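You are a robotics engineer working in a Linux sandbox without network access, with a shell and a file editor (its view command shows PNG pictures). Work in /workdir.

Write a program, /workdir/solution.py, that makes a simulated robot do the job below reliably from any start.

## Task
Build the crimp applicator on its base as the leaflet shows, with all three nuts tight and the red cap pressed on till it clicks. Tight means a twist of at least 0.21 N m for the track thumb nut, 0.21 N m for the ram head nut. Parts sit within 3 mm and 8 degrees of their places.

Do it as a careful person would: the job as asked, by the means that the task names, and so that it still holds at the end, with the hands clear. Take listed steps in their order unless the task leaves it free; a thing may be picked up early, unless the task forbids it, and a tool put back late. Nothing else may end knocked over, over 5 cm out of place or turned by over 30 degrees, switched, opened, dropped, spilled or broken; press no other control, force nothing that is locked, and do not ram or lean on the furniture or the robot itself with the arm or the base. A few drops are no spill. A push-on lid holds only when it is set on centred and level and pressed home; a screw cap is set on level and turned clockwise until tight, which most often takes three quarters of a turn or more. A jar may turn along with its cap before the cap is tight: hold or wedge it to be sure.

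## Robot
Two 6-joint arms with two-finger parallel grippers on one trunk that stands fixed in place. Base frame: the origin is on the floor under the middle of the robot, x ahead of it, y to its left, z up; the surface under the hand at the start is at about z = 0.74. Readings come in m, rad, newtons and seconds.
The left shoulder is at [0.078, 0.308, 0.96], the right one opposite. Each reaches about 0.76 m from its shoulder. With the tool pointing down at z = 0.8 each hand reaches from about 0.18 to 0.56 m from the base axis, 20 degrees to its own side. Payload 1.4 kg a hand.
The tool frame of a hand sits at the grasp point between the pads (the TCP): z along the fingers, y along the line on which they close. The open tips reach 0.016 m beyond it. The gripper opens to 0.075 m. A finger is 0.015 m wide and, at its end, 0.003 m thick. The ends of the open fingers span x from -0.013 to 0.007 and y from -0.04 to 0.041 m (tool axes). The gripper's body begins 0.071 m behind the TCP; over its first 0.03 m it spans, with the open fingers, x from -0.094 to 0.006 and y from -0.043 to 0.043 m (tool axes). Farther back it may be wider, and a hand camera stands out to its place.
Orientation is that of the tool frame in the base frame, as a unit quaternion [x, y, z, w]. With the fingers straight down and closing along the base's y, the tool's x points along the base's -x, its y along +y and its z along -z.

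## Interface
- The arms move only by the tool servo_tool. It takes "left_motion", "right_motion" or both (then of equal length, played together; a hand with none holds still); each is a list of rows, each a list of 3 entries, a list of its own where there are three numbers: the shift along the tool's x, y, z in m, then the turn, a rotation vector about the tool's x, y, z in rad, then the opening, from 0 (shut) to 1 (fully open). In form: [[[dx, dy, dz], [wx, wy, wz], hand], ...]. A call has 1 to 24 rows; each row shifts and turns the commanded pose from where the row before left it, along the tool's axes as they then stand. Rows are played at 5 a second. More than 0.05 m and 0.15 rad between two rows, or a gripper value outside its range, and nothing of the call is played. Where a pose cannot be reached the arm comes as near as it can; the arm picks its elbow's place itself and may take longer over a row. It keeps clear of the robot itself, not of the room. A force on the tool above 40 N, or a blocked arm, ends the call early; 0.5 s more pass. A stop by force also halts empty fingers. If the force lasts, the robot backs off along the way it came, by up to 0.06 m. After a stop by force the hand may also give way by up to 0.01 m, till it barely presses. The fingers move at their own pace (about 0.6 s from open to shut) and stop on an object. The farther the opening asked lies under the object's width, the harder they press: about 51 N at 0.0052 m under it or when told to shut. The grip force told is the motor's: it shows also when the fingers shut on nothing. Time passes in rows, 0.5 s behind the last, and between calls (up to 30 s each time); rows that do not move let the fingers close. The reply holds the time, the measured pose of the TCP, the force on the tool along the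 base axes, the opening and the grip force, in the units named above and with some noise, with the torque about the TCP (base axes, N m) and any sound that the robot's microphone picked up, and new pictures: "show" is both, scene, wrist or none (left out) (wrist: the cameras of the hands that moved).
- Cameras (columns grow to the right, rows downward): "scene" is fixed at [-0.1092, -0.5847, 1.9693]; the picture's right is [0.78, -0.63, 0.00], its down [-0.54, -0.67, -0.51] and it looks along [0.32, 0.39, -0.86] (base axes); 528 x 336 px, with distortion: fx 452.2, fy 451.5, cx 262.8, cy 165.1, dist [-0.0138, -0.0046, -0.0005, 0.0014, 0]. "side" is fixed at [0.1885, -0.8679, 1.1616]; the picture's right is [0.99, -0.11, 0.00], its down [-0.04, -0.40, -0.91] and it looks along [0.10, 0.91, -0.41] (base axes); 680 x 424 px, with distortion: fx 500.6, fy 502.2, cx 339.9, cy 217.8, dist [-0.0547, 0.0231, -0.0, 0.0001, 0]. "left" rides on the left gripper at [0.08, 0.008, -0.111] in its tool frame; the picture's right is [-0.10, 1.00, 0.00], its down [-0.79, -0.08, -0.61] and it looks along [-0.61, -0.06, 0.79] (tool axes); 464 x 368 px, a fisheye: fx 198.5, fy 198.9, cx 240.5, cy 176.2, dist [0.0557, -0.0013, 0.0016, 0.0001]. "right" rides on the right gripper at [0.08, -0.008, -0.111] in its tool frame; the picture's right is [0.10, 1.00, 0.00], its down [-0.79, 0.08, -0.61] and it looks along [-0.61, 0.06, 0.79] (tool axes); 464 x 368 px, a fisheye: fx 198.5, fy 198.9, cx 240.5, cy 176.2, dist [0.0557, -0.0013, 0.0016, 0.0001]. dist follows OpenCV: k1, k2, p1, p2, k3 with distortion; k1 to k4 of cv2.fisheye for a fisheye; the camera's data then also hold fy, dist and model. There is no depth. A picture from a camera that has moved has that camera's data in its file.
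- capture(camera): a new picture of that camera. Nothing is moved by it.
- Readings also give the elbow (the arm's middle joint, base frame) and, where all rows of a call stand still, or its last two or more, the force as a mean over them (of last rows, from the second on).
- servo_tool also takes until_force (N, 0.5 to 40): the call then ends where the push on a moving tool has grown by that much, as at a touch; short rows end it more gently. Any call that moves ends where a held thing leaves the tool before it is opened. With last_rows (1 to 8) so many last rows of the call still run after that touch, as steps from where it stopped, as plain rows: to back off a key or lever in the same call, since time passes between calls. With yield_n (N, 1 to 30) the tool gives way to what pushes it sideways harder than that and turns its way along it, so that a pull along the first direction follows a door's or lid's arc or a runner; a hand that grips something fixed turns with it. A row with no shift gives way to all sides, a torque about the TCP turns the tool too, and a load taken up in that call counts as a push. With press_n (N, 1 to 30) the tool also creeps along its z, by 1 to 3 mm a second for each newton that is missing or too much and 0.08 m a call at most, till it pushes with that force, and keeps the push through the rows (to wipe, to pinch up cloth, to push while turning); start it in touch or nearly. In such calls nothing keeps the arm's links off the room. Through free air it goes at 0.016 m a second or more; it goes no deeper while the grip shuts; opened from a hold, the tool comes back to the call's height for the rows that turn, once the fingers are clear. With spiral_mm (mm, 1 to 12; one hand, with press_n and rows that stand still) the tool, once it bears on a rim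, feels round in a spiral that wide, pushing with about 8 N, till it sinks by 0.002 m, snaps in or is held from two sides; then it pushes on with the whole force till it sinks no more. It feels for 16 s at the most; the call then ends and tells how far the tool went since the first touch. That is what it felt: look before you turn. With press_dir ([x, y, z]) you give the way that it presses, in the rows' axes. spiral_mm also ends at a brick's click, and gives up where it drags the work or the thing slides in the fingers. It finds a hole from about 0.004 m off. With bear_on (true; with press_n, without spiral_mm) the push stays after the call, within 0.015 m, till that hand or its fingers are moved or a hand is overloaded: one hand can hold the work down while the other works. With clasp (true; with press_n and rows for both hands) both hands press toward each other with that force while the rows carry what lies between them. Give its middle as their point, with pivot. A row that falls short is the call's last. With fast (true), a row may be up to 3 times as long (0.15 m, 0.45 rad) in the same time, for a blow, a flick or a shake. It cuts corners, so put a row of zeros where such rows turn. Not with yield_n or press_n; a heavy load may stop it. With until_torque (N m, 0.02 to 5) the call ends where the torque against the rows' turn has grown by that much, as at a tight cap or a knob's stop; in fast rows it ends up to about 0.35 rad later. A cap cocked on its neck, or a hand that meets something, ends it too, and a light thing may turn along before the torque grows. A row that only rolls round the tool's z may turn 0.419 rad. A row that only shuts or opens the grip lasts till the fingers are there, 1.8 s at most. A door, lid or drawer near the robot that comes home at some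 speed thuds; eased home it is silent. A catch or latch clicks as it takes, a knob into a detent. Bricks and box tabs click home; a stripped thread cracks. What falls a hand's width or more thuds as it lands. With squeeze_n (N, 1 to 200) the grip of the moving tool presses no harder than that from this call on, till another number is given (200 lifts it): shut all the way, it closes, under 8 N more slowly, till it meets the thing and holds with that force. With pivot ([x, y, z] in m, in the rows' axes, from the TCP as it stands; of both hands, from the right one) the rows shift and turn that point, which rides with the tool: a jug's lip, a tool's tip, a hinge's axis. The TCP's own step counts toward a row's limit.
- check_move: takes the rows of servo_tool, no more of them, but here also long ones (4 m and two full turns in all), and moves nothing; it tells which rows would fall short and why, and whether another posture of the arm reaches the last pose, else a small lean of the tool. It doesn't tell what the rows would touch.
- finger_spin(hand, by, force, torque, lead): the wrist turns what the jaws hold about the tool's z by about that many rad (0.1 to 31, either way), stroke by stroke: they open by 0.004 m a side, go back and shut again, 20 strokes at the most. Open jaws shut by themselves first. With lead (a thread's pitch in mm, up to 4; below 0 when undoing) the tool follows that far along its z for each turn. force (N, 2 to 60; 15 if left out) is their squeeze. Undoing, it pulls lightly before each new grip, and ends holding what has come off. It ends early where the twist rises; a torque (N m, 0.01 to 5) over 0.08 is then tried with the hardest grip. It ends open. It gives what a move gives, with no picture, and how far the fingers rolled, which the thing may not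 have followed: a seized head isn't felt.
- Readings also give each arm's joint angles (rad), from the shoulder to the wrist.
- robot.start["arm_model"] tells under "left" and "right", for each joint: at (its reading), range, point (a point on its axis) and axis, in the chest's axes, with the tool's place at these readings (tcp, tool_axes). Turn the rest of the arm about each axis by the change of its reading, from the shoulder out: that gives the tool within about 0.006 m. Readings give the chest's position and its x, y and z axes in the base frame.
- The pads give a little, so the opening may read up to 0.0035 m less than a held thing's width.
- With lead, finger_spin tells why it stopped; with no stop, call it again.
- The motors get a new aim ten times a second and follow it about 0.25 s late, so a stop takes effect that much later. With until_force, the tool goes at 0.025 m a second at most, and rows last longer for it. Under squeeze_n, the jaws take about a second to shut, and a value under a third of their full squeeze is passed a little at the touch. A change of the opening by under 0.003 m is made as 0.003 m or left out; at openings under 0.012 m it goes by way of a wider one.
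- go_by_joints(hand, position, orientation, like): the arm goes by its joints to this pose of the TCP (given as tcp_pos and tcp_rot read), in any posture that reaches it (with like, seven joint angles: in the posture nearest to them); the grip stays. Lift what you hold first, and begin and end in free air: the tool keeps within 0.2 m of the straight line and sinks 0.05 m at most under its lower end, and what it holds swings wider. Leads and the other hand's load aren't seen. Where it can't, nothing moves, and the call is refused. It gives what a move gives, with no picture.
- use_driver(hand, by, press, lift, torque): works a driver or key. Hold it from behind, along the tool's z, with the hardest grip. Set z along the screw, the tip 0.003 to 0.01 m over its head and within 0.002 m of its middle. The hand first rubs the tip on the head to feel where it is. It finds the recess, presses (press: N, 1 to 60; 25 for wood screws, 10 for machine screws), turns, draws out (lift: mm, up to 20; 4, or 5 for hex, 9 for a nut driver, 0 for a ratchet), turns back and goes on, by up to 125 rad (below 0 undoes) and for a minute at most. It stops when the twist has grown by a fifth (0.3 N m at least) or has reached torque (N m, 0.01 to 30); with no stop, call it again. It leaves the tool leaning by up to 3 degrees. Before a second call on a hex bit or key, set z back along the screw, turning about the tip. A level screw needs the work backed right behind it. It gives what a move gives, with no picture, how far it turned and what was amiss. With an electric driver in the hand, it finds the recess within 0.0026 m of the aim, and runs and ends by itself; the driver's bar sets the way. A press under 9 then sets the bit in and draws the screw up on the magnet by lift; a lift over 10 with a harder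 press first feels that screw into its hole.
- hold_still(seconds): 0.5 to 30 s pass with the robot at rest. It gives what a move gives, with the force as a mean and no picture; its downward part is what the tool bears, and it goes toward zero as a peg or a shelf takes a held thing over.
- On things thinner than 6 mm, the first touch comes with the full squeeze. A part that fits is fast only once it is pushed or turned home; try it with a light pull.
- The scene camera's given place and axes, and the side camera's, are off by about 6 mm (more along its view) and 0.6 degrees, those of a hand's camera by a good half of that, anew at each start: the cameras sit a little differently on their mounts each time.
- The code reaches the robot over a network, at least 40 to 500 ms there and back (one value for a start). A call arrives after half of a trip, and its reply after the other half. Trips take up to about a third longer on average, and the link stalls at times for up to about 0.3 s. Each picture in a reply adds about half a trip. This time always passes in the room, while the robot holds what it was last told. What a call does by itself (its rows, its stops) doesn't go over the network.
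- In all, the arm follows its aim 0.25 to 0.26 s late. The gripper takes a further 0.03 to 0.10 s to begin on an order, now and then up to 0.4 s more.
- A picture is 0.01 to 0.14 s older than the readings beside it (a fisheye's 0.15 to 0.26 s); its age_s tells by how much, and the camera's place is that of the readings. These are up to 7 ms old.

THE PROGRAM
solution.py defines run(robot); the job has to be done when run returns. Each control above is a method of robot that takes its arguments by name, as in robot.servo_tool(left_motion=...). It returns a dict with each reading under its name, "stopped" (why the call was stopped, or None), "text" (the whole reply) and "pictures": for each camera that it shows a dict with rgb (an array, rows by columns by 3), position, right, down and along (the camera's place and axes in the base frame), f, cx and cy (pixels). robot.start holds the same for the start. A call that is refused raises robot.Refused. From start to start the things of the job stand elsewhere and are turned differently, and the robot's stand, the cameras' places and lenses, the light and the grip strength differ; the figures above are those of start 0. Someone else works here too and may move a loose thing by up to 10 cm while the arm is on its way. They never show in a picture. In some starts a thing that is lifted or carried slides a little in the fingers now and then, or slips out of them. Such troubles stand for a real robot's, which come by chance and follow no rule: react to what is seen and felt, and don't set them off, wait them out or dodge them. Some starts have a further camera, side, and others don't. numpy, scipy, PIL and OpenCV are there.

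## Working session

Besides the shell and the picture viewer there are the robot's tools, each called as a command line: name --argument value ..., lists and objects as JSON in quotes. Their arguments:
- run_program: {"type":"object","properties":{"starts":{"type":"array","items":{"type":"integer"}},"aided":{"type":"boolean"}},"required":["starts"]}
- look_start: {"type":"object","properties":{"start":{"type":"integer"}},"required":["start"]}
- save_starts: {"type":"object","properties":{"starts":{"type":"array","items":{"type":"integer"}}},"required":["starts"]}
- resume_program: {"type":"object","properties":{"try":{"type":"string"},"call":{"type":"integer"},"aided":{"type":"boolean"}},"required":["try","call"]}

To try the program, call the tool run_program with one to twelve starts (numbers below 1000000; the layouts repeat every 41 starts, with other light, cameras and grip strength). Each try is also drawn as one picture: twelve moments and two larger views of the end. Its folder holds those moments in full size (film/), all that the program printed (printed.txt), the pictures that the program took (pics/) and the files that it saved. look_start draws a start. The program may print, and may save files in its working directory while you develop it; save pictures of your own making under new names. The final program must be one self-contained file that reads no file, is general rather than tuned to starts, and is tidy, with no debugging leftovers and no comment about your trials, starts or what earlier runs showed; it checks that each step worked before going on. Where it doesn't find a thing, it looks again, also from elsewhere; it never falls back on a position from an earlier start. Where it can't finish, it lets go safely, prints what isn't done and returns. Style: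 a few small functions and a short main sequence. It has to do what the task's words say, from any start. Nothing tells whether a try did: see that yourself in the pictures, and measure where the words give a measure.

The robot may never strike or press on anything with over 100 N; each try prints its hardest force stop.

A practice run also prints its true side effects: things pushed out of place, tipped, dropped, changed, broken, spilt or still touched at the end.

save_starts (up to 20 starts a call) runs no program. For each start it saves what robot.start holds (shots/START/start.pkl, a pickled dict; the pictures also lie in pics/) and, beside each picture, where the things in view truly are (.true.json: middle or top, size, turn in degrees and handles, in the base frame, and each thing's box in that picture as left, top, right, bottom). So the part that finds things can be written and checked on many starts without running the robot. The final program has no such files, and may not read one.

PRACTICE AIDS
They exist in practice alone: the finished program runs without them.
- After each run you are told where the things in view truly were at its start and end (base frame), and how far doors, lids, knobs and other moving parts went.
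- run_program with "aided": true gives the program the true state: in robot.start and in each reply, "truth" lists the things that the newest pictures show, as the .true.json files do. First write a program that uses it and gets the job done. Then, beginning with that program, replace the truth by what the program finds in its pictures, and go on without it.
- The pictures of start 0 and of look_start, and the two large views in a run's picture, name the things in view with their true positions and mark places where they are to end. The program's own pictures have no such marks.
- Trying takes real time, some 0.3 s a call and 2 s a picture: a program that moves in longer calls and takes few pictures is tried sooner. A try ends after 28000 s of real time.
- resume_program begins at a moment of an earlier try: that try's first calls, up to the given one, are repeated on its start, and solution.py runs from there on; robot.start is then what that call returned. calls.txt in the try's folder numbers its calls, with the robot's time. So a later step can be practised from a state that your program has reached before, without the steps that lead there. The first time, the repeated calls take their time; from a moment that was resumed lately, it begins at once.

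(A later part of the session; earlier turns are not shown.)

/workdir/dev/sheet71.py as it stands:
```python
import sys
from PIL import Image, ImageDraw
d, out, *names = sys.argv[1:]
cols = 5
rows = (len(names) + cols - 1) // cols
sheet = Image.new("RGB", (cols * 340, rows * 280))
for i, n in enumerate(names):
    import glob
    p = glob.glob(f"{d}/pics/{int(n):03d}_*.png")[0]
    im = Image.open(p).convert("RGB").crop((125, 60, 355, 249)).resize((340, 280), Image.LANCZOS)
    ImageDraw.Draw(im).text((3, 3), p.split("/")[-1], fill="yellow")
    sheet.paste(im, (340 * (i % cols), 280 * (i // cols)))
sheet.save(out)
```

View /workdir/v/cap280.png

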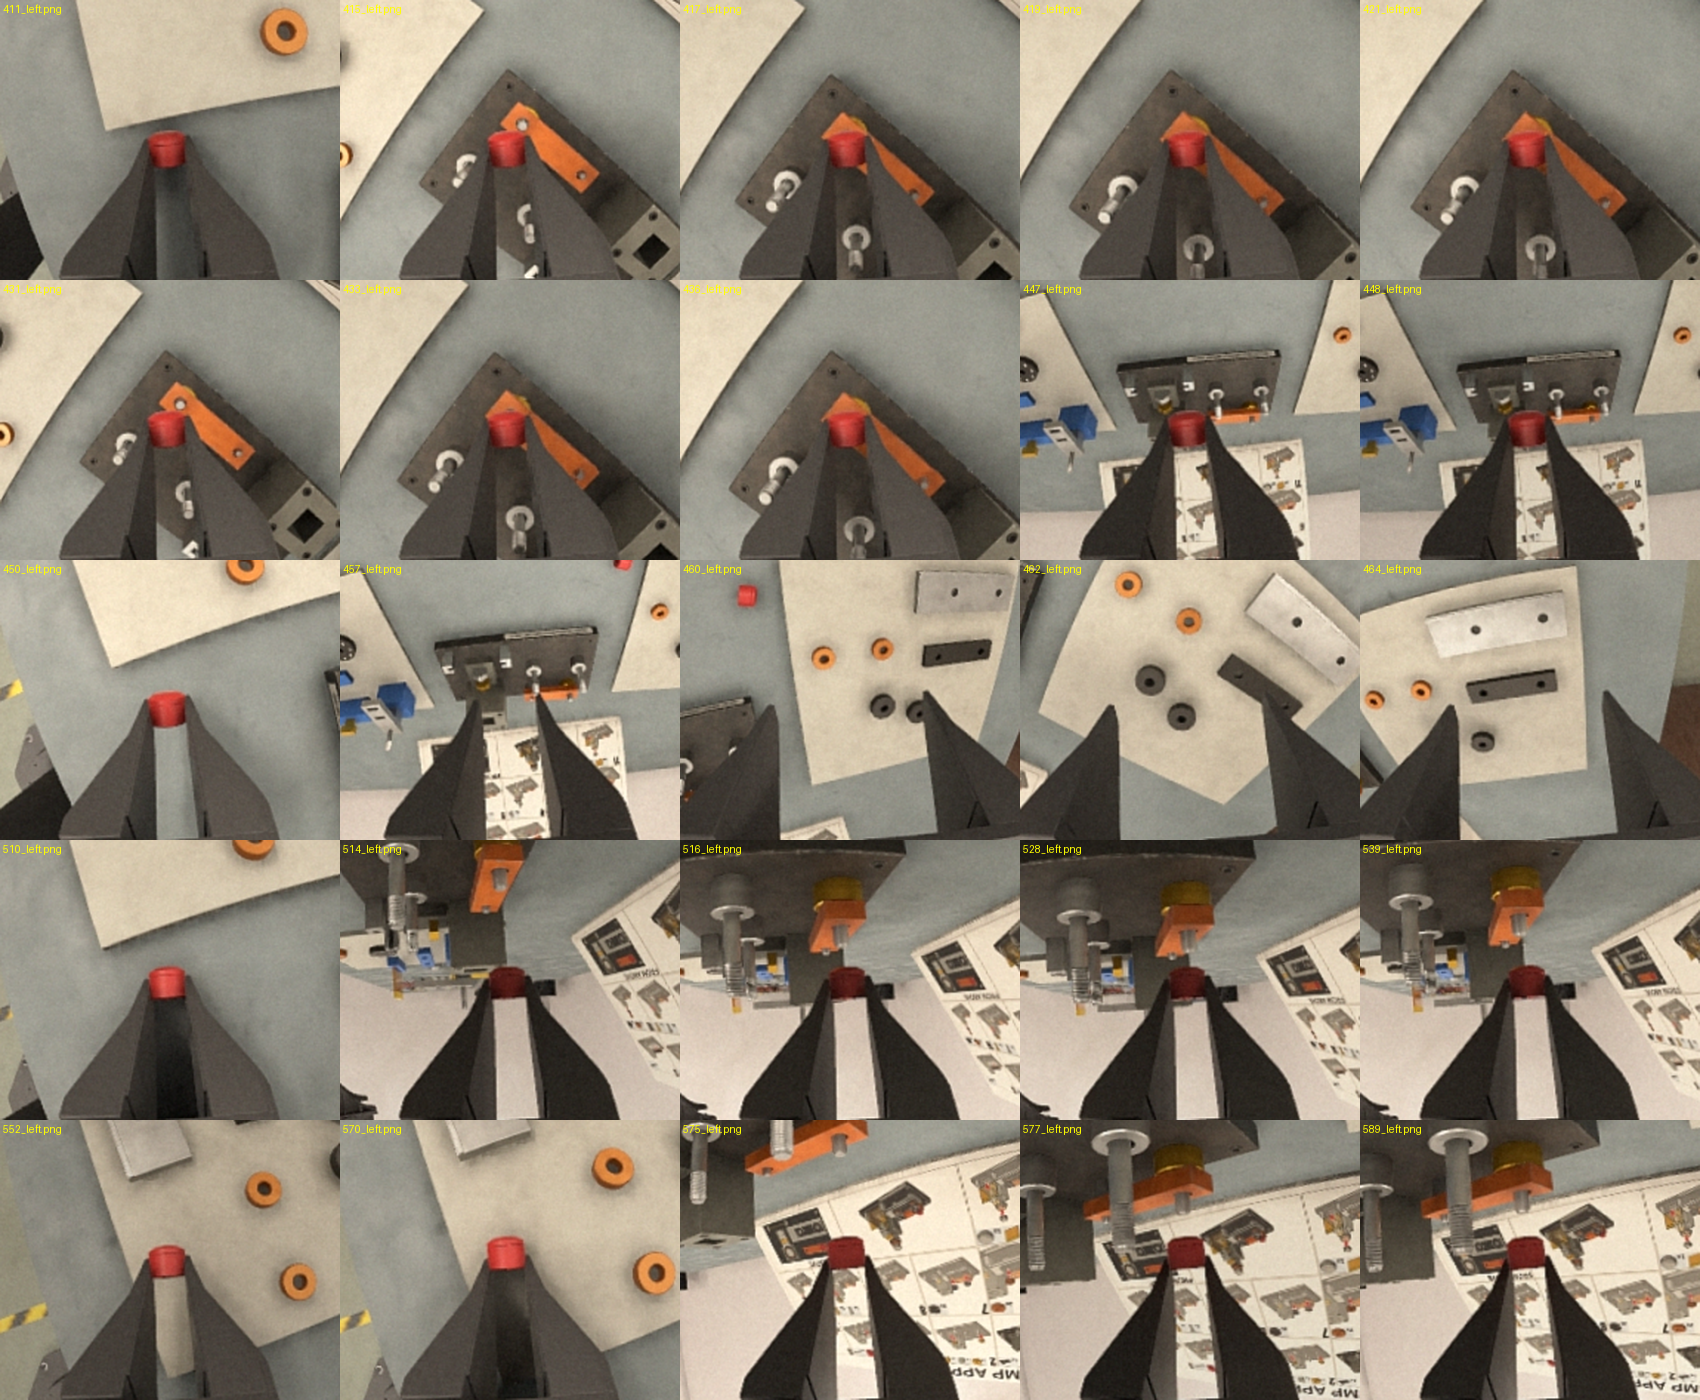

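```bash
cd /workdir && python dev/sheet71.py runs/071_start280 v/cap280b.png 335 339 344 352 355 358 363 369 371 382 384 388 394 401 403 407 496 499 504 558 562 566 600 614 621 623 626 633 637
```

```text
(no output)
```

View /workdir/v/cap280b.png

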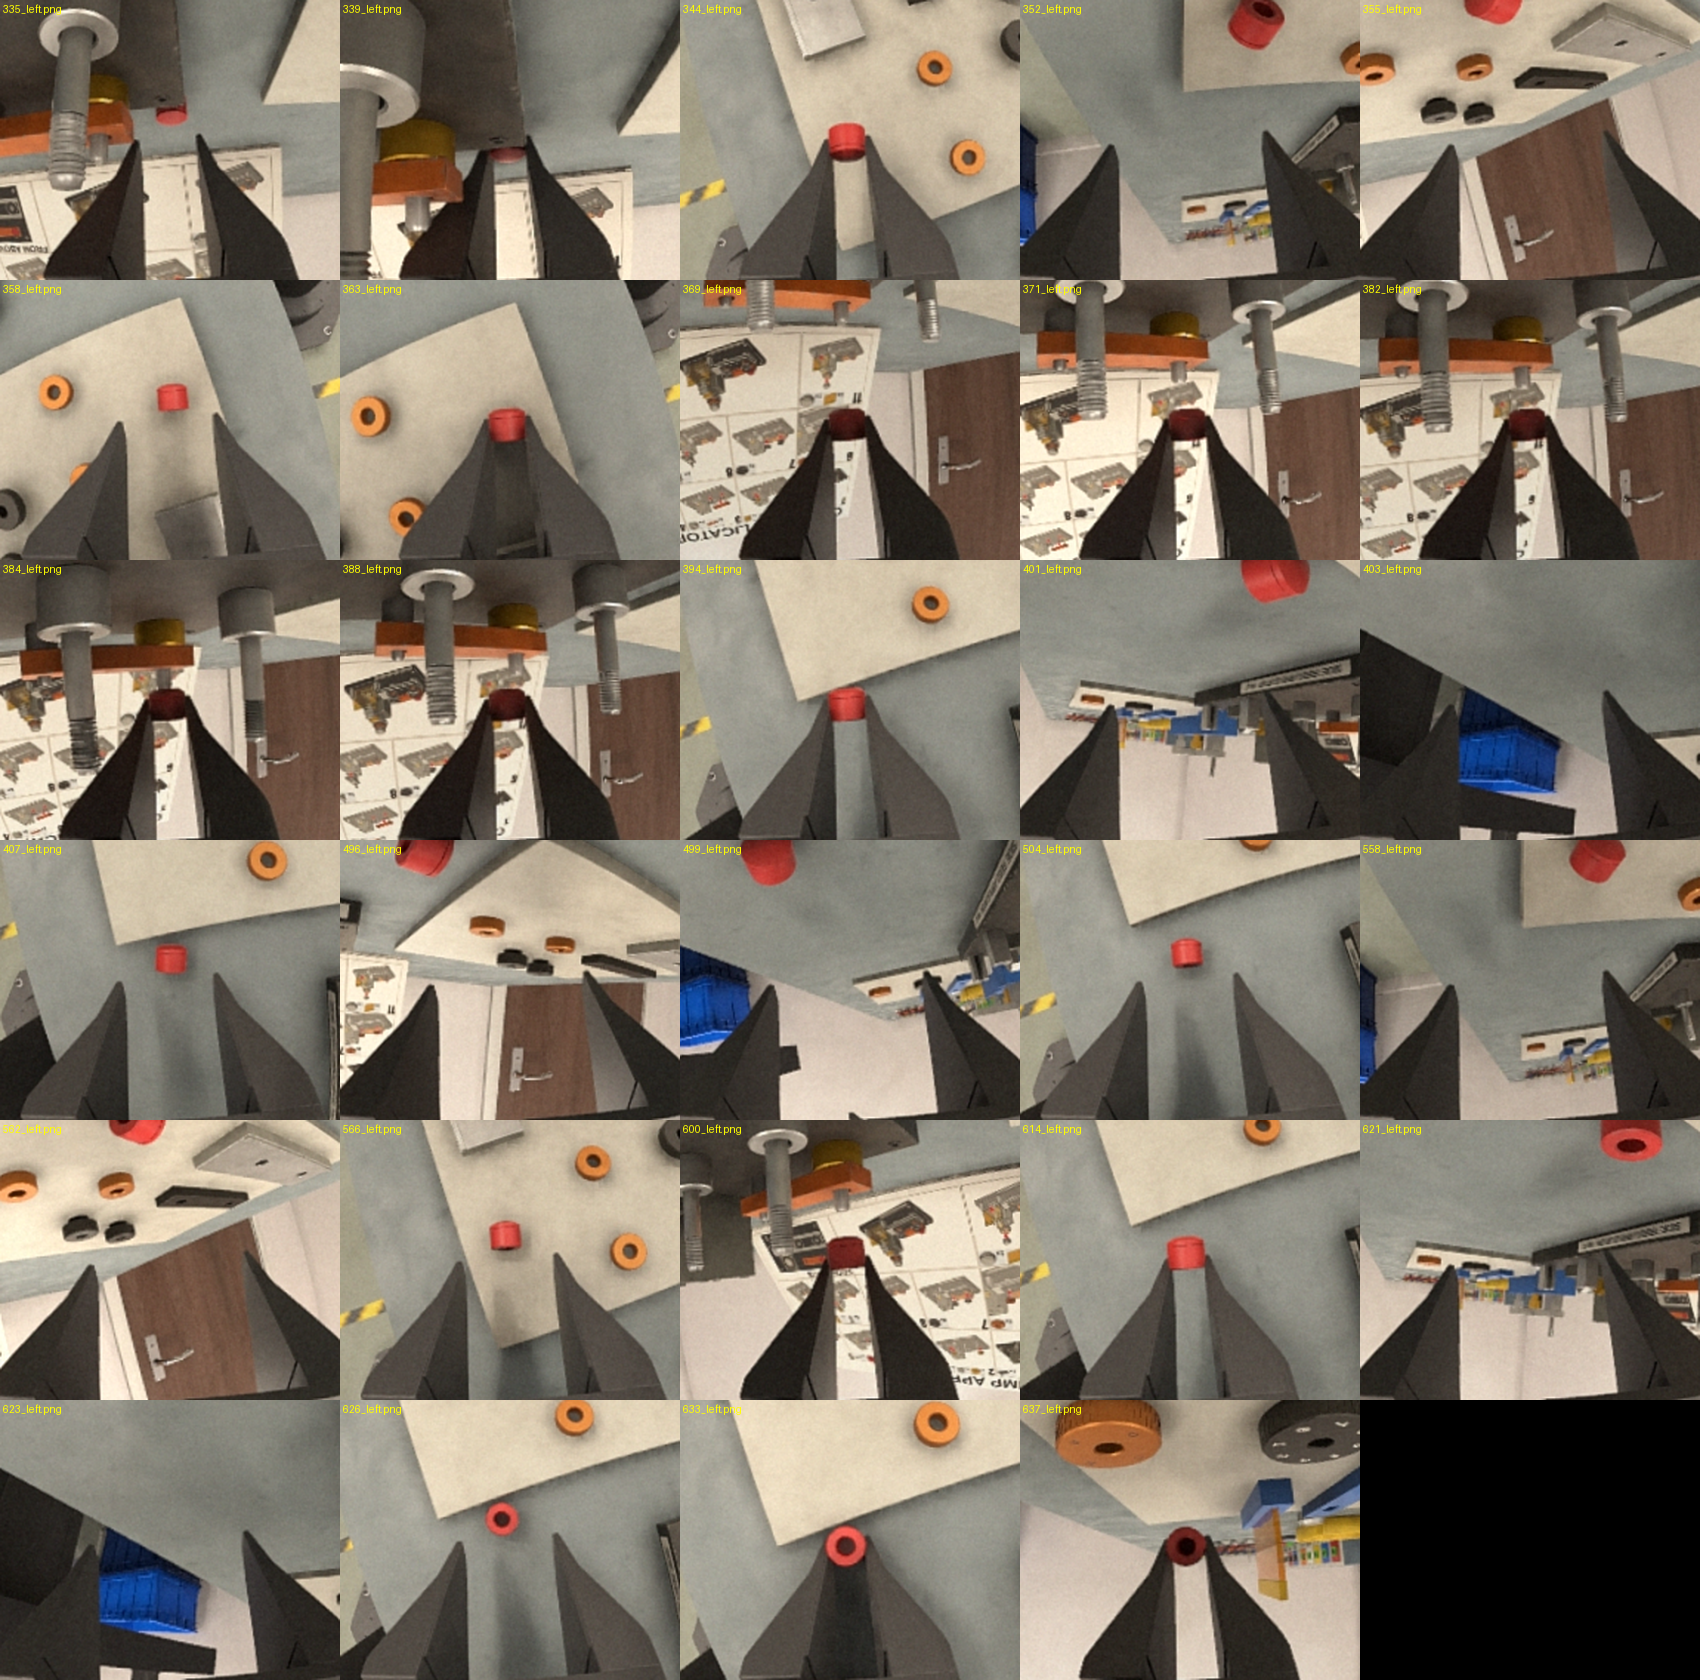

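```bash
cd /workdir && cat src/j_looking.py; sed -n 120,227p src/b_models.py
```

```text
# ---------------------------------------------------------------- taking a closer look

WELL_SEEN = 110  # so many edge points two close views show of the smallest part


@lru_cache(None)
def lookouts(sign):
    """Many poses of the hand over the table, from which to choose where to look from."""
    low, high = (0.2, -0.62, 0.79, -2.6, -1.4, -0.4), (0.64, 0.62, 1.0, 2.6, 0.4, 0.4)
    x, y, z, yaw, pitch, roll = np.random.default_rng(0).uniform(low, high, (200000, 6)).T
    hands = shift(x, y, z) @ turn("z", yaw) @ turn("y", pitch) @ turn("x", roll) @ FINGERS_DOWN
    hands = hands[joint_room(backward(sign, hands)) > 0.1]
    rooms = [clearance(hand_with_camera(75), batch, [(TABLE, shift(z=TABLE_Z)), (TRUNK, np.eye(4))], 0.03)
             for batch in np.array_split(hands, 40)]
    return hands[np.concatenate(rooms) >= 0.03]


def vantage(arm, bench, target, eyes=(), without=None, size=15 * MM):
    """A posture from which the camera sees the target from near by, and from another side than the given eyes."""
    hands, other = lookouts(arm.sign), bench.other(arm)
    wrists, other_wrist = (poses[..., 1, :] @ inverse(WRIST_TO_TCP)[:, 3] for poses in (hands, other.hand))
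    rays = target - hands[:, :3] @ arm.mount[:, 3]
    ahead = np.sum(unit(rays) * (hands[:, :3, :3] @ arm.mount[:3, 2]), 1)
    costs = norm(rays) / 0.03 + 3 * (1 - ahead) + 3 * norm(hands[:, :3, 3] - arm.hand[:3, 3])
    costs += 0.3 * (3 - np.sum(hands[:, :3, :3] * arm.hand[:3, :3], (1, 2))) + 8 * np.maximum(unit(rays)[:, 2] + 0.5, 0)
    costs += arm.wariness(hands) + sum(6 * np.cos(angle_between(rays, target - eye)) ** 2 for eye in eyes)
    order = np.flatnonzero((ahead > 0.6) & (arm.sign * (other_wrist - wrists) > 0.12))
    order = order[np.argsort(costs[order])]
    compass = np.array([(0, 0, 0), (1, 0, 0), (-1, 0, 0), (0, 1, 0), (0, -1, 0)])
    points, frame = target + size * (0.8 * compass + 0.5 * norm(compass)[:, None] * UP), target + (size + 10 * MM) * compass
    obstacles, screens = bench.obstacles(arm), placed_planes(bench.things(without) + other.body()[:1])
    found = []
    for batch in np.split(order[:6000], range(150, min(len(order), 6000), 150)):
        batch = batch[arm.would_see(hands[batch], frame).all(1)]
        batch = batch[arm.leeway(hands[batch]) > 0.02]
        for things in (obstacles[-3:], obstacles[:-3]):
            batch = batch[clearance(hand_with_camera(75), hands[batch], things, 0.028) >= 0.028]
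        found += [(costs[i] + 10 * hidden(target - rays[i], points, screens).mean(), i) for i in batch]
        if len(found) > 60 or (found and len(batch) and min(found)[0] <= costs[batch[-1]]):
            break
    if not found:
        raise Trouble(f"the {arm.side} camera can't get a view")
    return arm.joints_for(hands[min(found)[1]])


def look_at(arm, bench, target, eyes=(), without=None, size=15 * MM):
    arm.travel(vantage(arm, bench, target, eyes, without, size), bench.obstacles(arm), OPENING)
    return arm.look()


def survey_postures(arm, bench, count, views):
    """Postures high over this arm's half of the table, from which the camera best sees what the views have not."""
    xs, ys = np.meshgrid(np.arange(-0.24, 0.16, 0.022), np.arange(-0.03, 0.5 if views else 0.46, 0.022))
    points = carry(bench.first_base, np.c_[xs.ravel(), -arm.sign * ys.ravel(), np.full(xs.size, 0.012)])
    screens = placed_planes([thing for thing in bench.things()[3:] if np.ptp(thing[0].bounds, axis=0)[2] > 0.03])
    hands = lookouts(arm.sign)
    cameras = hands @ arm.mount
    keep = (cameras[:, 2, 2] < -0.7) & (cameras[:, 2, 3] < TABLE_Z + 0.27) & (arm.sign * hands[:, 1, 3] < 0.03)
    keep[keep] = carry(hands[keep], hand_with_camera(75).vertices)[..., 2].min(1) > TABLE_Z + 0.135
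    hands = bench.dice.permutation(hands[keep])[:400]
    hands = hands[clearance(hand_with_camera(75), hands, bench.obstacles(arm), 0.02) >= 0.02]
    hands = hands[arm.leeway(hands) > 0.03]
    hands = np.concatenate([[view.at @ inverse(arm.mount) for view in views], hands]) if views else hands
    eyes = (hands @ arm.mount)[:, :3, 3]
    shown = np.array([arm.would_see(hand[None], points)[0] & ~hidden(eye, points, screens, -4 * MM)
                      for hand, eye in zip(hands, eyes)])
    worth = shown * np.minimum((0.2 / norm(points - eyes[:, None])) ** 3, 0.5)
    unseen, chosen = np.ones(len(points)), []
    for number in range(len(views) + count):
        chosen.append(number if number < len(views) else (worth @ unseen ** 2).argmax())
        unseen *= 1 - worth[chosen[-1]]
        worth = worth * np.minimum(norm(eyes - eyes[chosen[-1]]) / 0.1, 1)[:, None] if number >= len(views) else worth
    return shortest_tour(arm.joints, list(arm.joints_for(hands[chosen[len(views):]])))


def look_round(bench, arm, count, views):
    """Adds pictures of this arm's half of the table to the views."""
    bench.call_on(arm)
    for number, joints in enumerate(survey_postures(arm, bench, count, views)):
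        arm.travel(joints, bench.obstacles(arm) + [(CLUTTER, bench.first_base)] * (number > 0), OPENING)
        views.append(arm.look())


def survey(bench):
    """Finds the boards and all loose parts afresh, and looks again for those that are not clearly seen."""
    sides = [], []
    for side, board in enumerate((LEFT_BOARD, RACK)):
        look_round(bench, bench.arms[side], 7, sides[side])
        found = find_board(sides[side], board, bench.boards[side], bench.applicator())
        note("board", found.support, mmdeg(gap(found.at, bench.boards[side])))
        bench.boards[side] = found.at if found.support > 0.15 else bench.boards[side]
    tall = [part for part in bench.loose if part.kind in (GUARD, WIRE_CRIMPER, INSULATION_CRIMPER)]
    for part in bench.loose:
        part.at, part.merit = bench.boards[1] @ HOMES[part.kind] if part in tall else part.at, 0
    locate(bench, sum(sides, []), tall, 0.02)
    locate(bench, sum(sides, []), [part for part in bench.loose if part.merit < 0.4], 0.34)
    note_parts(bench)
    doubtful = [part for part in bench.loose if part.merit < 0.45 or bench.times_missed(part.kind, part.at)]
    if doubtful:
        for side in (1, 0):
            look_round(bench, bench.arms[side], 4, sides[side])
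        locate(bench, sum(sides, []), doubtful, 0.6)
        note_parts(bench, doubtful)
    for part in bench.loose:
        misses = sum(kind is part.kind for kind, _ in bench.misses)
        if part.fell is not None and part.merit < 0.75 and (misses % 2 == 0 or not part.merit):
            part.at, part.merit, part.rivals = part.fell, 0.3, ()
    bench.stale = False


def levelled(bench, kind, at):
    """The nearest pose in which the part lies in one of its ways on the table, a board or the base's plate."""
    ups = products(kind.ways, kind.alike)[:, 2, :3] @ at[:3, :3].T
    up, middle = ups[ups[:, 2].argmax()], pose(kind.centre(at))
    flat = nudged(middle, np.r_[0, 0, 0, unit(np.cross(up, UP)) * angle_between(up, UP)]) @ inverse(middle) @ at
    return raised(flat, TABLE_Z + floor_heights(bench, kind.centre(flat)[None])[0] - kind.lowest(flat))


def is_sunk(bench, part, at):
    """Whether the part would cut into what is under it or beside it in this pose, other than its own pins or slot."""
    points = carry(at, part.shape.filling)
    things = [] if bench.at_home(part.kind, at) else [(HOLDERS, bench.boards[1])] + bench.applicator()
    cuts = np.mean(points[:, 2] < TABLE_Z + floor_heights(bench, points) - 2.5 * MM) > 0.06
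    return (cuts or clearance(part.shape, at[None], things)[0] < -3.5 * MM) and not bench.steps_under(part.kind, at)


def readings(bench, part, views, guess, merit):
    """Fits of the part that start from the guess, level and leaning: their worth, merit, fit and whether it is level."""
    kind, flat = part.kind, levelled(bench, part.kind, guess)
    ledge = TABLE_Z + floor_heights(bench, kind.centre(flat) + 6 * MM * ROUND[:, :3, 0]).max() - kind.lowest(flat)
    starts = [(guess, guess, spread(3, 8), False)]
    for at in [flat, raised(flat, ledge)] if ledge > MM else [flat]:  # it may also jut out over a board's edge
        over = (kind.centre(guess) - kind.centre(at))[2] * (norm(gap(at, guess)[3:]) < 8 * DEG)
        starts.append((at, raised(at, np.clip(over, -3 * MM, 3 * MM)), spread((3, 3, 0.5), (0.4, 0.4, 8)), True))
    if bench.at_home(kind, guess):
        starts = [(guess, guess, spread((2, 2, 0.5), 1.5), True)]
    for at, start, doubt, level in starts:
        found = fit(kind.shape, at, views, doubt, bench.things(part), WIDE, start, SURVEY_ERROR)
        sunk = is_sunk(bench, part, found.at)
        found.likeness *= not (sunk and part.is_perched)
        likelihood = 0.6 if sunk else 1 if level or part.is_perched else 0.87
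        if kind is CAP and found.at[2, 2] < -0.7:  # with its hole up it has all the edges of an upright one, and more
            likelihood *= 1.07
        yield likelihood * found.merit * min(found.count / WELL_SEEN, 1) + 0.4 * merit, merit, found, level


def level_poses(bench, kind, centre):
    """The part's poses when it lies in any of its ways on what is under the centre."""
    spot = np.r_[centre[:2], TABLE_Z + floor_heights(bench, centre[None])[0]]
    turns = [ROUND[:1 if kind.is_round and abs(way[2, 2]) > 0.9 else None] @ way for way in kind.ways]
    return list(kind.resting(spot, np.vstack(turns)))


def caught_poses(bench, part):
    """The part's poses, straight and aslant, on the pins or in the slot over which it is."""
    kind, lean, poses = part.kind, min(12, 0.8 / part.kind.size) * DEG, []
    slants = [UPRIGHT] + [way @ turn("x", steps * lean) @ way.T for steps in (1, 2, 3, 4) for way in ROUND[::3]]
    turns = products(slants, turn("z", heading(bench.base) + lean * np.array([0] if kind.is_round else [-1, 0, 1])))
    for step in bench.steps_under(kind, part.at, 0.025):
        for height in np.arange(step.place[2], step.entry + 4, 5.6):
            poses += list(kind.resting(np.r_[kind.centre(bench.base @ step.seat)[:2], TABLE_Z + height * MM], turns))
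    if kind is RAM:  # it may also have toppled, with its foot still on the tower
        feet = bench.base @ shift(np.array([16, 32]) * MM, TOWER[1] * MM, (TOWER_TOP + 10) * MM)
        poses += list(products(feet, turn("z", np.arange(-30, 31, 6) * DEG), inverse(ON_FACE)))
    return poses


def scanned(bench, part, views, poses):
    """The few among the poses, each shifted round about, whose edges lie best on those of the views."""
    choices, shifts = [], np.mgrid[-9:10, -9:10, -2.8:2.9:1.4].reshape(3, -1).T * MM
    for at in poses:
        scores, centre = np.zeros(len(shifts)), part.kind.centre(at)
        for view in views:
            points, tangents = (each[::1 + len(each) // 70] for each in view.visible(part.shape, at, bench.things(part)))
            if len(points) > 10:
                steps = view.project(centre + shifts) - view.project(centre)
                scores += view.alignment(carry(at, points), tangents @ at[:3, :3].T, steps) * min(len(points) / 30, 1)
        choices.append((scores.max(), pose(shifts[scores.argmax()]) @ at))
    return [at for _, at in sorted(choices, key=lambda choice: -choice[0])[:5]]


def first_guesses(bench, part, views):
    """Merits and poses from which to start fitting the part."""
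    kind, known = part.kind, [(0.8 * merit, at) for merit, at in [(part.merit, part.at), *part.rivals]]
    radius, top = (PERCH_RADIUS, RAM_STUD_TOP * MM) if part.is_perched else (max(20 * MM, kind.size / 3), 0)
    found = [(merit, at) for merit, _, at in hypotheses(bench, views, [part], radius, 2, top)[:5]]
    if part.is_perched:
        for poses in (caught_poses(bench, part), level_poses(bench, kind, part.centre)):
            for at in scanned(bench, part, views, poses):
                near_by = [merit for merit, other in found if norm(kind.centre(other) - kind.centre(at)) < kind.size / 3]
                known.append((max([0.25, *near_by]), at))
    return found + known


def recognise(bench, part, views):
    """The fit that the close views bear out best among the part's ways to lie, and whether it is level in that one."""
    kind, rng = part.kind, np.random.default_rng(0)
    choices = [each for merit, guess in first_guesses(bench, part, views)
               for each in readings(bench, part, views, guess, merit)]
    for number in range(11):
        _, merit, found, _ = max(choices, key=lambda choice: choice[0])
        if found.likeness < 0.7 and not bench.at_home(kind, found.at):
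            middle, step = pose(kind.centre(found.at)), rng.normal(size=6) * spread(2, min(12, 0.8 / kind.size))
            guesses = [nudged(middle, step) @ inverse(middle) @ found.at]
            for guess in guesses if number else scanned(bench, part, views, level_poses(bench, kind, middle[:3, 3])):
                choices += readings(bench, part, views, guess, merit)
    _, merit, found, _ = max(choices, key=lambda choice: choice[0])
    for middle in (pose(kind.shape.bounds.mean(0)), np.eye(4)):  # end for end, with the same outline or the same holes
        choices += readings(bench, part, views, found.at @ middle @ HALVES[1] @ inverse(middle), merit)
    note("  choices", len(choices), [(round(float(c[0]), 2), round(float(c[2].support), 2), round(float(c[2].likeness), 2), "L" if c[3] else "f", int(np.arccos(np.clip(c[2].at[2, 2], -1, 1)) / DEG)) for c in sorted(choices, key=lambda c: -c[0])[:4]])
    return max(choices, key=lambda choice: choice[0])[2:]


def close_error(kind, across):
    """How far off a close view may be; the smaller the part, the less its size tells of its distance."""
    return spread((across, across, 0.07 / kind.size), across / 3)


def seen_again(bench, part, view):
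    """The fit of an examined part in the view of the hand that is about to touch it."""
    doubt = spread((2, 2, 1), (0.3, 0.3, 2)) if part.level else spread((2, 2, 1.2), 2.5)
    steps = swayed(part.at, pose(part.centre), doubt)
    found = best_fit(part.shape, part.at, [view], steps, bench.things(part), 6, close_error(part.kind, 0.3))
    if found.likeness < 0.5:
        wider = best_fit(part.shape, part.at, [view], 1.6 * steps, bench.things(part), 20, close_error(part.kind, 0.3))
        found = wider if wider.merit > 1.15 * found.merit else found
    note("  hover", round(found.support, 2), "like %.2f" % found.likeness, found.count, mmdeg(gap(found.at, part.at)))
    show(view, part.shape, found.at)
    return found


def is_end_for_end(kind, at, view, others):
    """Whether a bar with unlike ends, whose holes are as in this pose, shows the other way round."""
    if kind not in (LEVER, TRACK):
        return False
    as_thought, turned = (fit(kind.shape, at @ half, [view], spread(1, 1.5), others, view_error=close_error(kind, 0.15))
                          for half in HALVES)
    note("  ends %.2f %.2f" % (as_thought.merit, turned.merit), turned.count)
    return turned.count > 30 and turned.merit > max(as_thought.merit + 0.08, 0.9)


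def examine(bench, part, attempt):
    """Looks at the part from near by and from two sides, to learn just how it lies."""
    arm, views = bench.arms[int(part.centre[1] < bench.base[1, 3])], []
    bench.call_on(arm)
    for _ in range(2 + part.is_perched):
        views.append(look_at(arm, bench, part.centre, [view.eye for view in views], part, min(part.kind.size / 2, 0.045)))
    found, level = recognise(bench, part, views)
    moved = min(norm(part.kind.centre(found.at) - part.kind.centre(at)) for _, at in [(0, part.at), *part.rivals])
    note("  examined", part.kind.name, "%.2f" % found.support, "like %.2f" % found.likeness, found.count, "moved %.1f" % (moved / MM), level, truth_note(bench, arm, part.kind, found.at))
    for view in views:
        show(view, part.shape, found.at)
    if found.likeness * min(found.count / WELL_SEEN, 1) < max(0.5 - 0.02 * attempt, 0.4):
        bench.misses.append((part.kind, part.centre))
        raise Surprise(f"the {part.kind.name} is not where it was")
    part.at = raised(found.at, max(TABLE_Z - part.kind.lowest(found.at), 0))
    part.level, part.sure, part.rivals = level, found.likeness > 0.58, ()
    if moved > 12 * MM and not attempt:
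        raise Surprise(f"the {part.kind.name} has moved")
def nut(name, colour, capped):
    rim = 15.3 if capped else 14.7
    shape = Shape().rod(0, 0, 8.6, (0.4, 6.3), colour).rod(0, 0, 14, (6.3, rim), colour).circle(0, 0, 4.2, 0.4)
    if capped:
        cap = [(r * np.cos(a), r * np.sin(a), z) for a in np.arange(12) * np.pi / 6 for r, z in ((14, rim), (12, 18.8))]
        shape.solid(cap, colour, False).circle(0, 0, 12, 18.8)
    else:
        shape.circle(0, 0, 4.2, rim)
    return Kind(name, shape, ROUND, (UPRIGHT, OVER, ON_FACE), [((0, 0, 10.5), "y", 27.5, 0)], odd=(turn("y", 47.5 * DEG),))


def bar(name, xs, ys, height, colour, holes, alike, weight=0.0):
    shape = Shape().box(xs, ys, (0.15, height - 0.15), colour)
    for (y, radius), z in itertools.product(holes, (0.15, height - 0.15)):
        shape.circle(0, y, radius, z)
    pinches = [((sum(xs) / 2, sum(ys) / 2 + y, height / 2), "x", xs[1] - xs[0], abs(y) / 30) for y in (0, -12, 12)]
    return Kind(name, shape, alike, (UPRIGHT,), pinches, weight=weight)


def anvil(name, colour):
    profile = ((-9, 0.9), (9, 0.9), (-9, 20.7), (9, 20.7), (-1.6, 25.8), (1.6, 25.8))
    shape = Shape().solid([(x, y, z) for x in (-4, 4) for y, z in profile], colour)
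    pinches = [((0, 0, 19), "x", 8, 0), ((0, 0, 17), "y", 18, 0.3)]
    return Kind(name, shape, HALVES, (UPRIGHT, ON_FACE, ON_SIDE), pinches, slop=1)


def crimper(name, colour):
    shape = Shape().box((-4.9, 4.9), (-12.9, 12.9), (44.2, 57.8), colour).box((-3.1, 3.1), (-8, 8), (0.5, 44.2), colour)
    pinches = [((0, 0, 51), "x", 10, 0), ((0, 0, 51), "y", 26, 0)]
    return Kind(name, shape, HALVES, (ON_FACE,), pinches, lift=52, weight=0.5, odd=(UPRIGHT,))


def ram():
    shape = Shape().box((-10, 10), (-10, 10), (1.5, 58), "silver").box((-66, 12), (-13.9, 13.9), (58.2, 67.8), "silver")
    shape.rod(0, 0, 3.7, (67.8, 99), "silver")
    for x, z in itertools.product((-35, -57), (58.2, 67.8)):
        shape.slot(x, 0, 7, 17, z)
    pinches = [((-12, 0, 63), "y", 28, 0), ((-28, 0, 63), "y", 28, 0.5), ((0, 0, 80), "x", 7.5, 3), ((0, 0, 36), "x", 20, 1)]
    rests = (*turn("x", [86 * DEG, -86 * DEG]), turn("y", -45.3 * DEG))
    return Kind("ram", shape, UPRIGHT[None], rests, pinches, lift=55, weight=3.4, slop=0)


def guard():
    shape = Shape().box((-2.5, 2.5), (-35.9, 35.9), (58.2, 69.9), "gold").box((-2.1, 2.1), (-35.8, 35.8), (0, 58.2))
    pinches = [((0, y, 63), "x", 5, abs(y) / 30) for y in (0, -12, 12)] + [((-1.6, 0, 52), "y", 71.8, 6)]
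    return Kind("guard", shape, HALVES, (ON_FACE,), pinches, lift=35, odd=(UPRIGHT,))


BUSH, WASHER = ring("pivot bush", 12.3, 12, "gold"), ring("drag washer", 10.9, 8, "orange")
SPACER = ring("track spacer", 9.9, 16, "silver")
WIRE_ANVIL, INSULATION_ANVIL = anvil("wire anvil", "gold"), anvil("insulation anvil", "silver")
WIRE_CRIMPER, INSULATION_CRIMPER = crimper("wire crimper", "gold"), crimper("insulation crimper", "silver")
WIRE_DIAL, INSULATION_DIAL = dial("wire dial", 20.85, "black"), dial("insulation dial", 16.4, "orange")
THUMB_NUT, HEAD_NUT = nut("thumb nut", "black", False), nut("head nut", "silver", True)
LEVER = bar("feed lever", (-10, 10), (-38.2, 40.2), 10, "orange", ((28.2, 4.4), (-28.2, 3.36)), either_way_up(UPRIGHT, 10))
TRACK = bar("feed track", (-20, 22), (-72, 50.3), 10, "silver", ((30, 4.3), (-30, 4.3)), UPRIGHT[None], 1.0)
GUIDE = bar("strip guide", (-12, 12), (-46, 46), 8, "black", ((30, 4.4), (-30, 4.4)), either_way_up(HALVES, 8))
CAP = Kind("red cap", Shape().rod(0, 0, 8.9, (0.3, 12.8), "red").circle(0, 0, 3.9, 0.3), ROUND, (UPRIGHT, ON_FACE),
           [((0, 0, 7), "y", 18, 0)], odd=(OVER,))
RAM, GUARD = ram(), guard()
NUTS = (THUMB_NUT, HEAD_NUT)
LEFT_KINDS = (BUSH, LEVER, SPACER, CAP, TRACK, GUIDE, WASHER, THUMB_NUT)
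# Where parts stand in their holders on the right board.
HOMES = {kind: shift(*np.array(place) * MM) for kind, place in (
    (RAM, (78, 87.5, 9.8)), (GUARD, (-37.5, -63, 10)),
    (WIRE_CRIMPER, (92, -2.5, 9.9)), (INSULATION_CRIMPER, (92, -72.5, 9.9)),
    (WIRE_ANVIL, (20, -2.5, 10)), (INSULATION_ANVIL, (20, -72.5, 10)))}


HOVER = 14


@dataclass(eq=False)
class Step:
    """A line of the leaflet: the part, its place on the base, and its underside's height on meeting pin or slot."""
    kind: Kind
    place: tuple
    entry: float
    span: float = 0      # how far from its middle it meets them
    leans: tuple = (0,)  # the angles at which it goes on, for a hand that can't hold it level there

    @property
    def seat(self):
        return shift(*np.array(self.place) * MM)

    @property
    def leanings(self):
        return turn("y", -np.array(self.leans) * DEG)

    @property
    def descent(self):
        return (self.entry + HOVER - self.place[2]) * MM


def on_studs(kind, height):
    return [Step(kind, (*stud, height), STUD_TOP) for stud in STUDS]


STEPS = [Step(BUSH, (*PIVOT, 18), PIVOT_TOP),
         Step(WIRE_ANVIL, (-3, -50, 20), BLOCK_TOP, 9), Step(INSULATION_ANVIL, (-25, -50, 20), BLOCK_TOP, 9),
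         Step(LEVER, (36, 42, 30), PIVOT_TOP, 28, (0, 6, 10, 13, 16, 19)), *on_studs(SPACER, 18),
         Step(CAP, (*PIVOT, 40), PIVOT_TOP), Step(TRACK, (-15, 50, 34), STUD_TOP, 30),
         Step(GUIDE, (-15, 50, 42), STUD_TOP, 30), *on_studs(WASHER, 50), *on_studs(THUMB_NUT, 58),
         Step(RAM, (*TOWER, 34), TOWER_TOP, 10),
         Step(WIRE_CRIMPER, (-3, -50, 58), RAM_TOP, 8), Step(INSULATION_CRIMPER, (-25, -50, 58), RAM_TOP, 8),
         Step(WIRE_DIAL, (*TOWER, 102), RAM_STUD_TOP), Step(INSULATION_DIAL, (*TOWER, 112), RAM_STUD_TOP),
         Step(GUARD, (-48, -50, 18), CHANNEL_TOP, 36), Step(HEAD_NUT, (*TOWER, 122), RAM_STUD_TOP)]
RAM_STEP = next(step for step in STEPS if step.kind is RAM)
```

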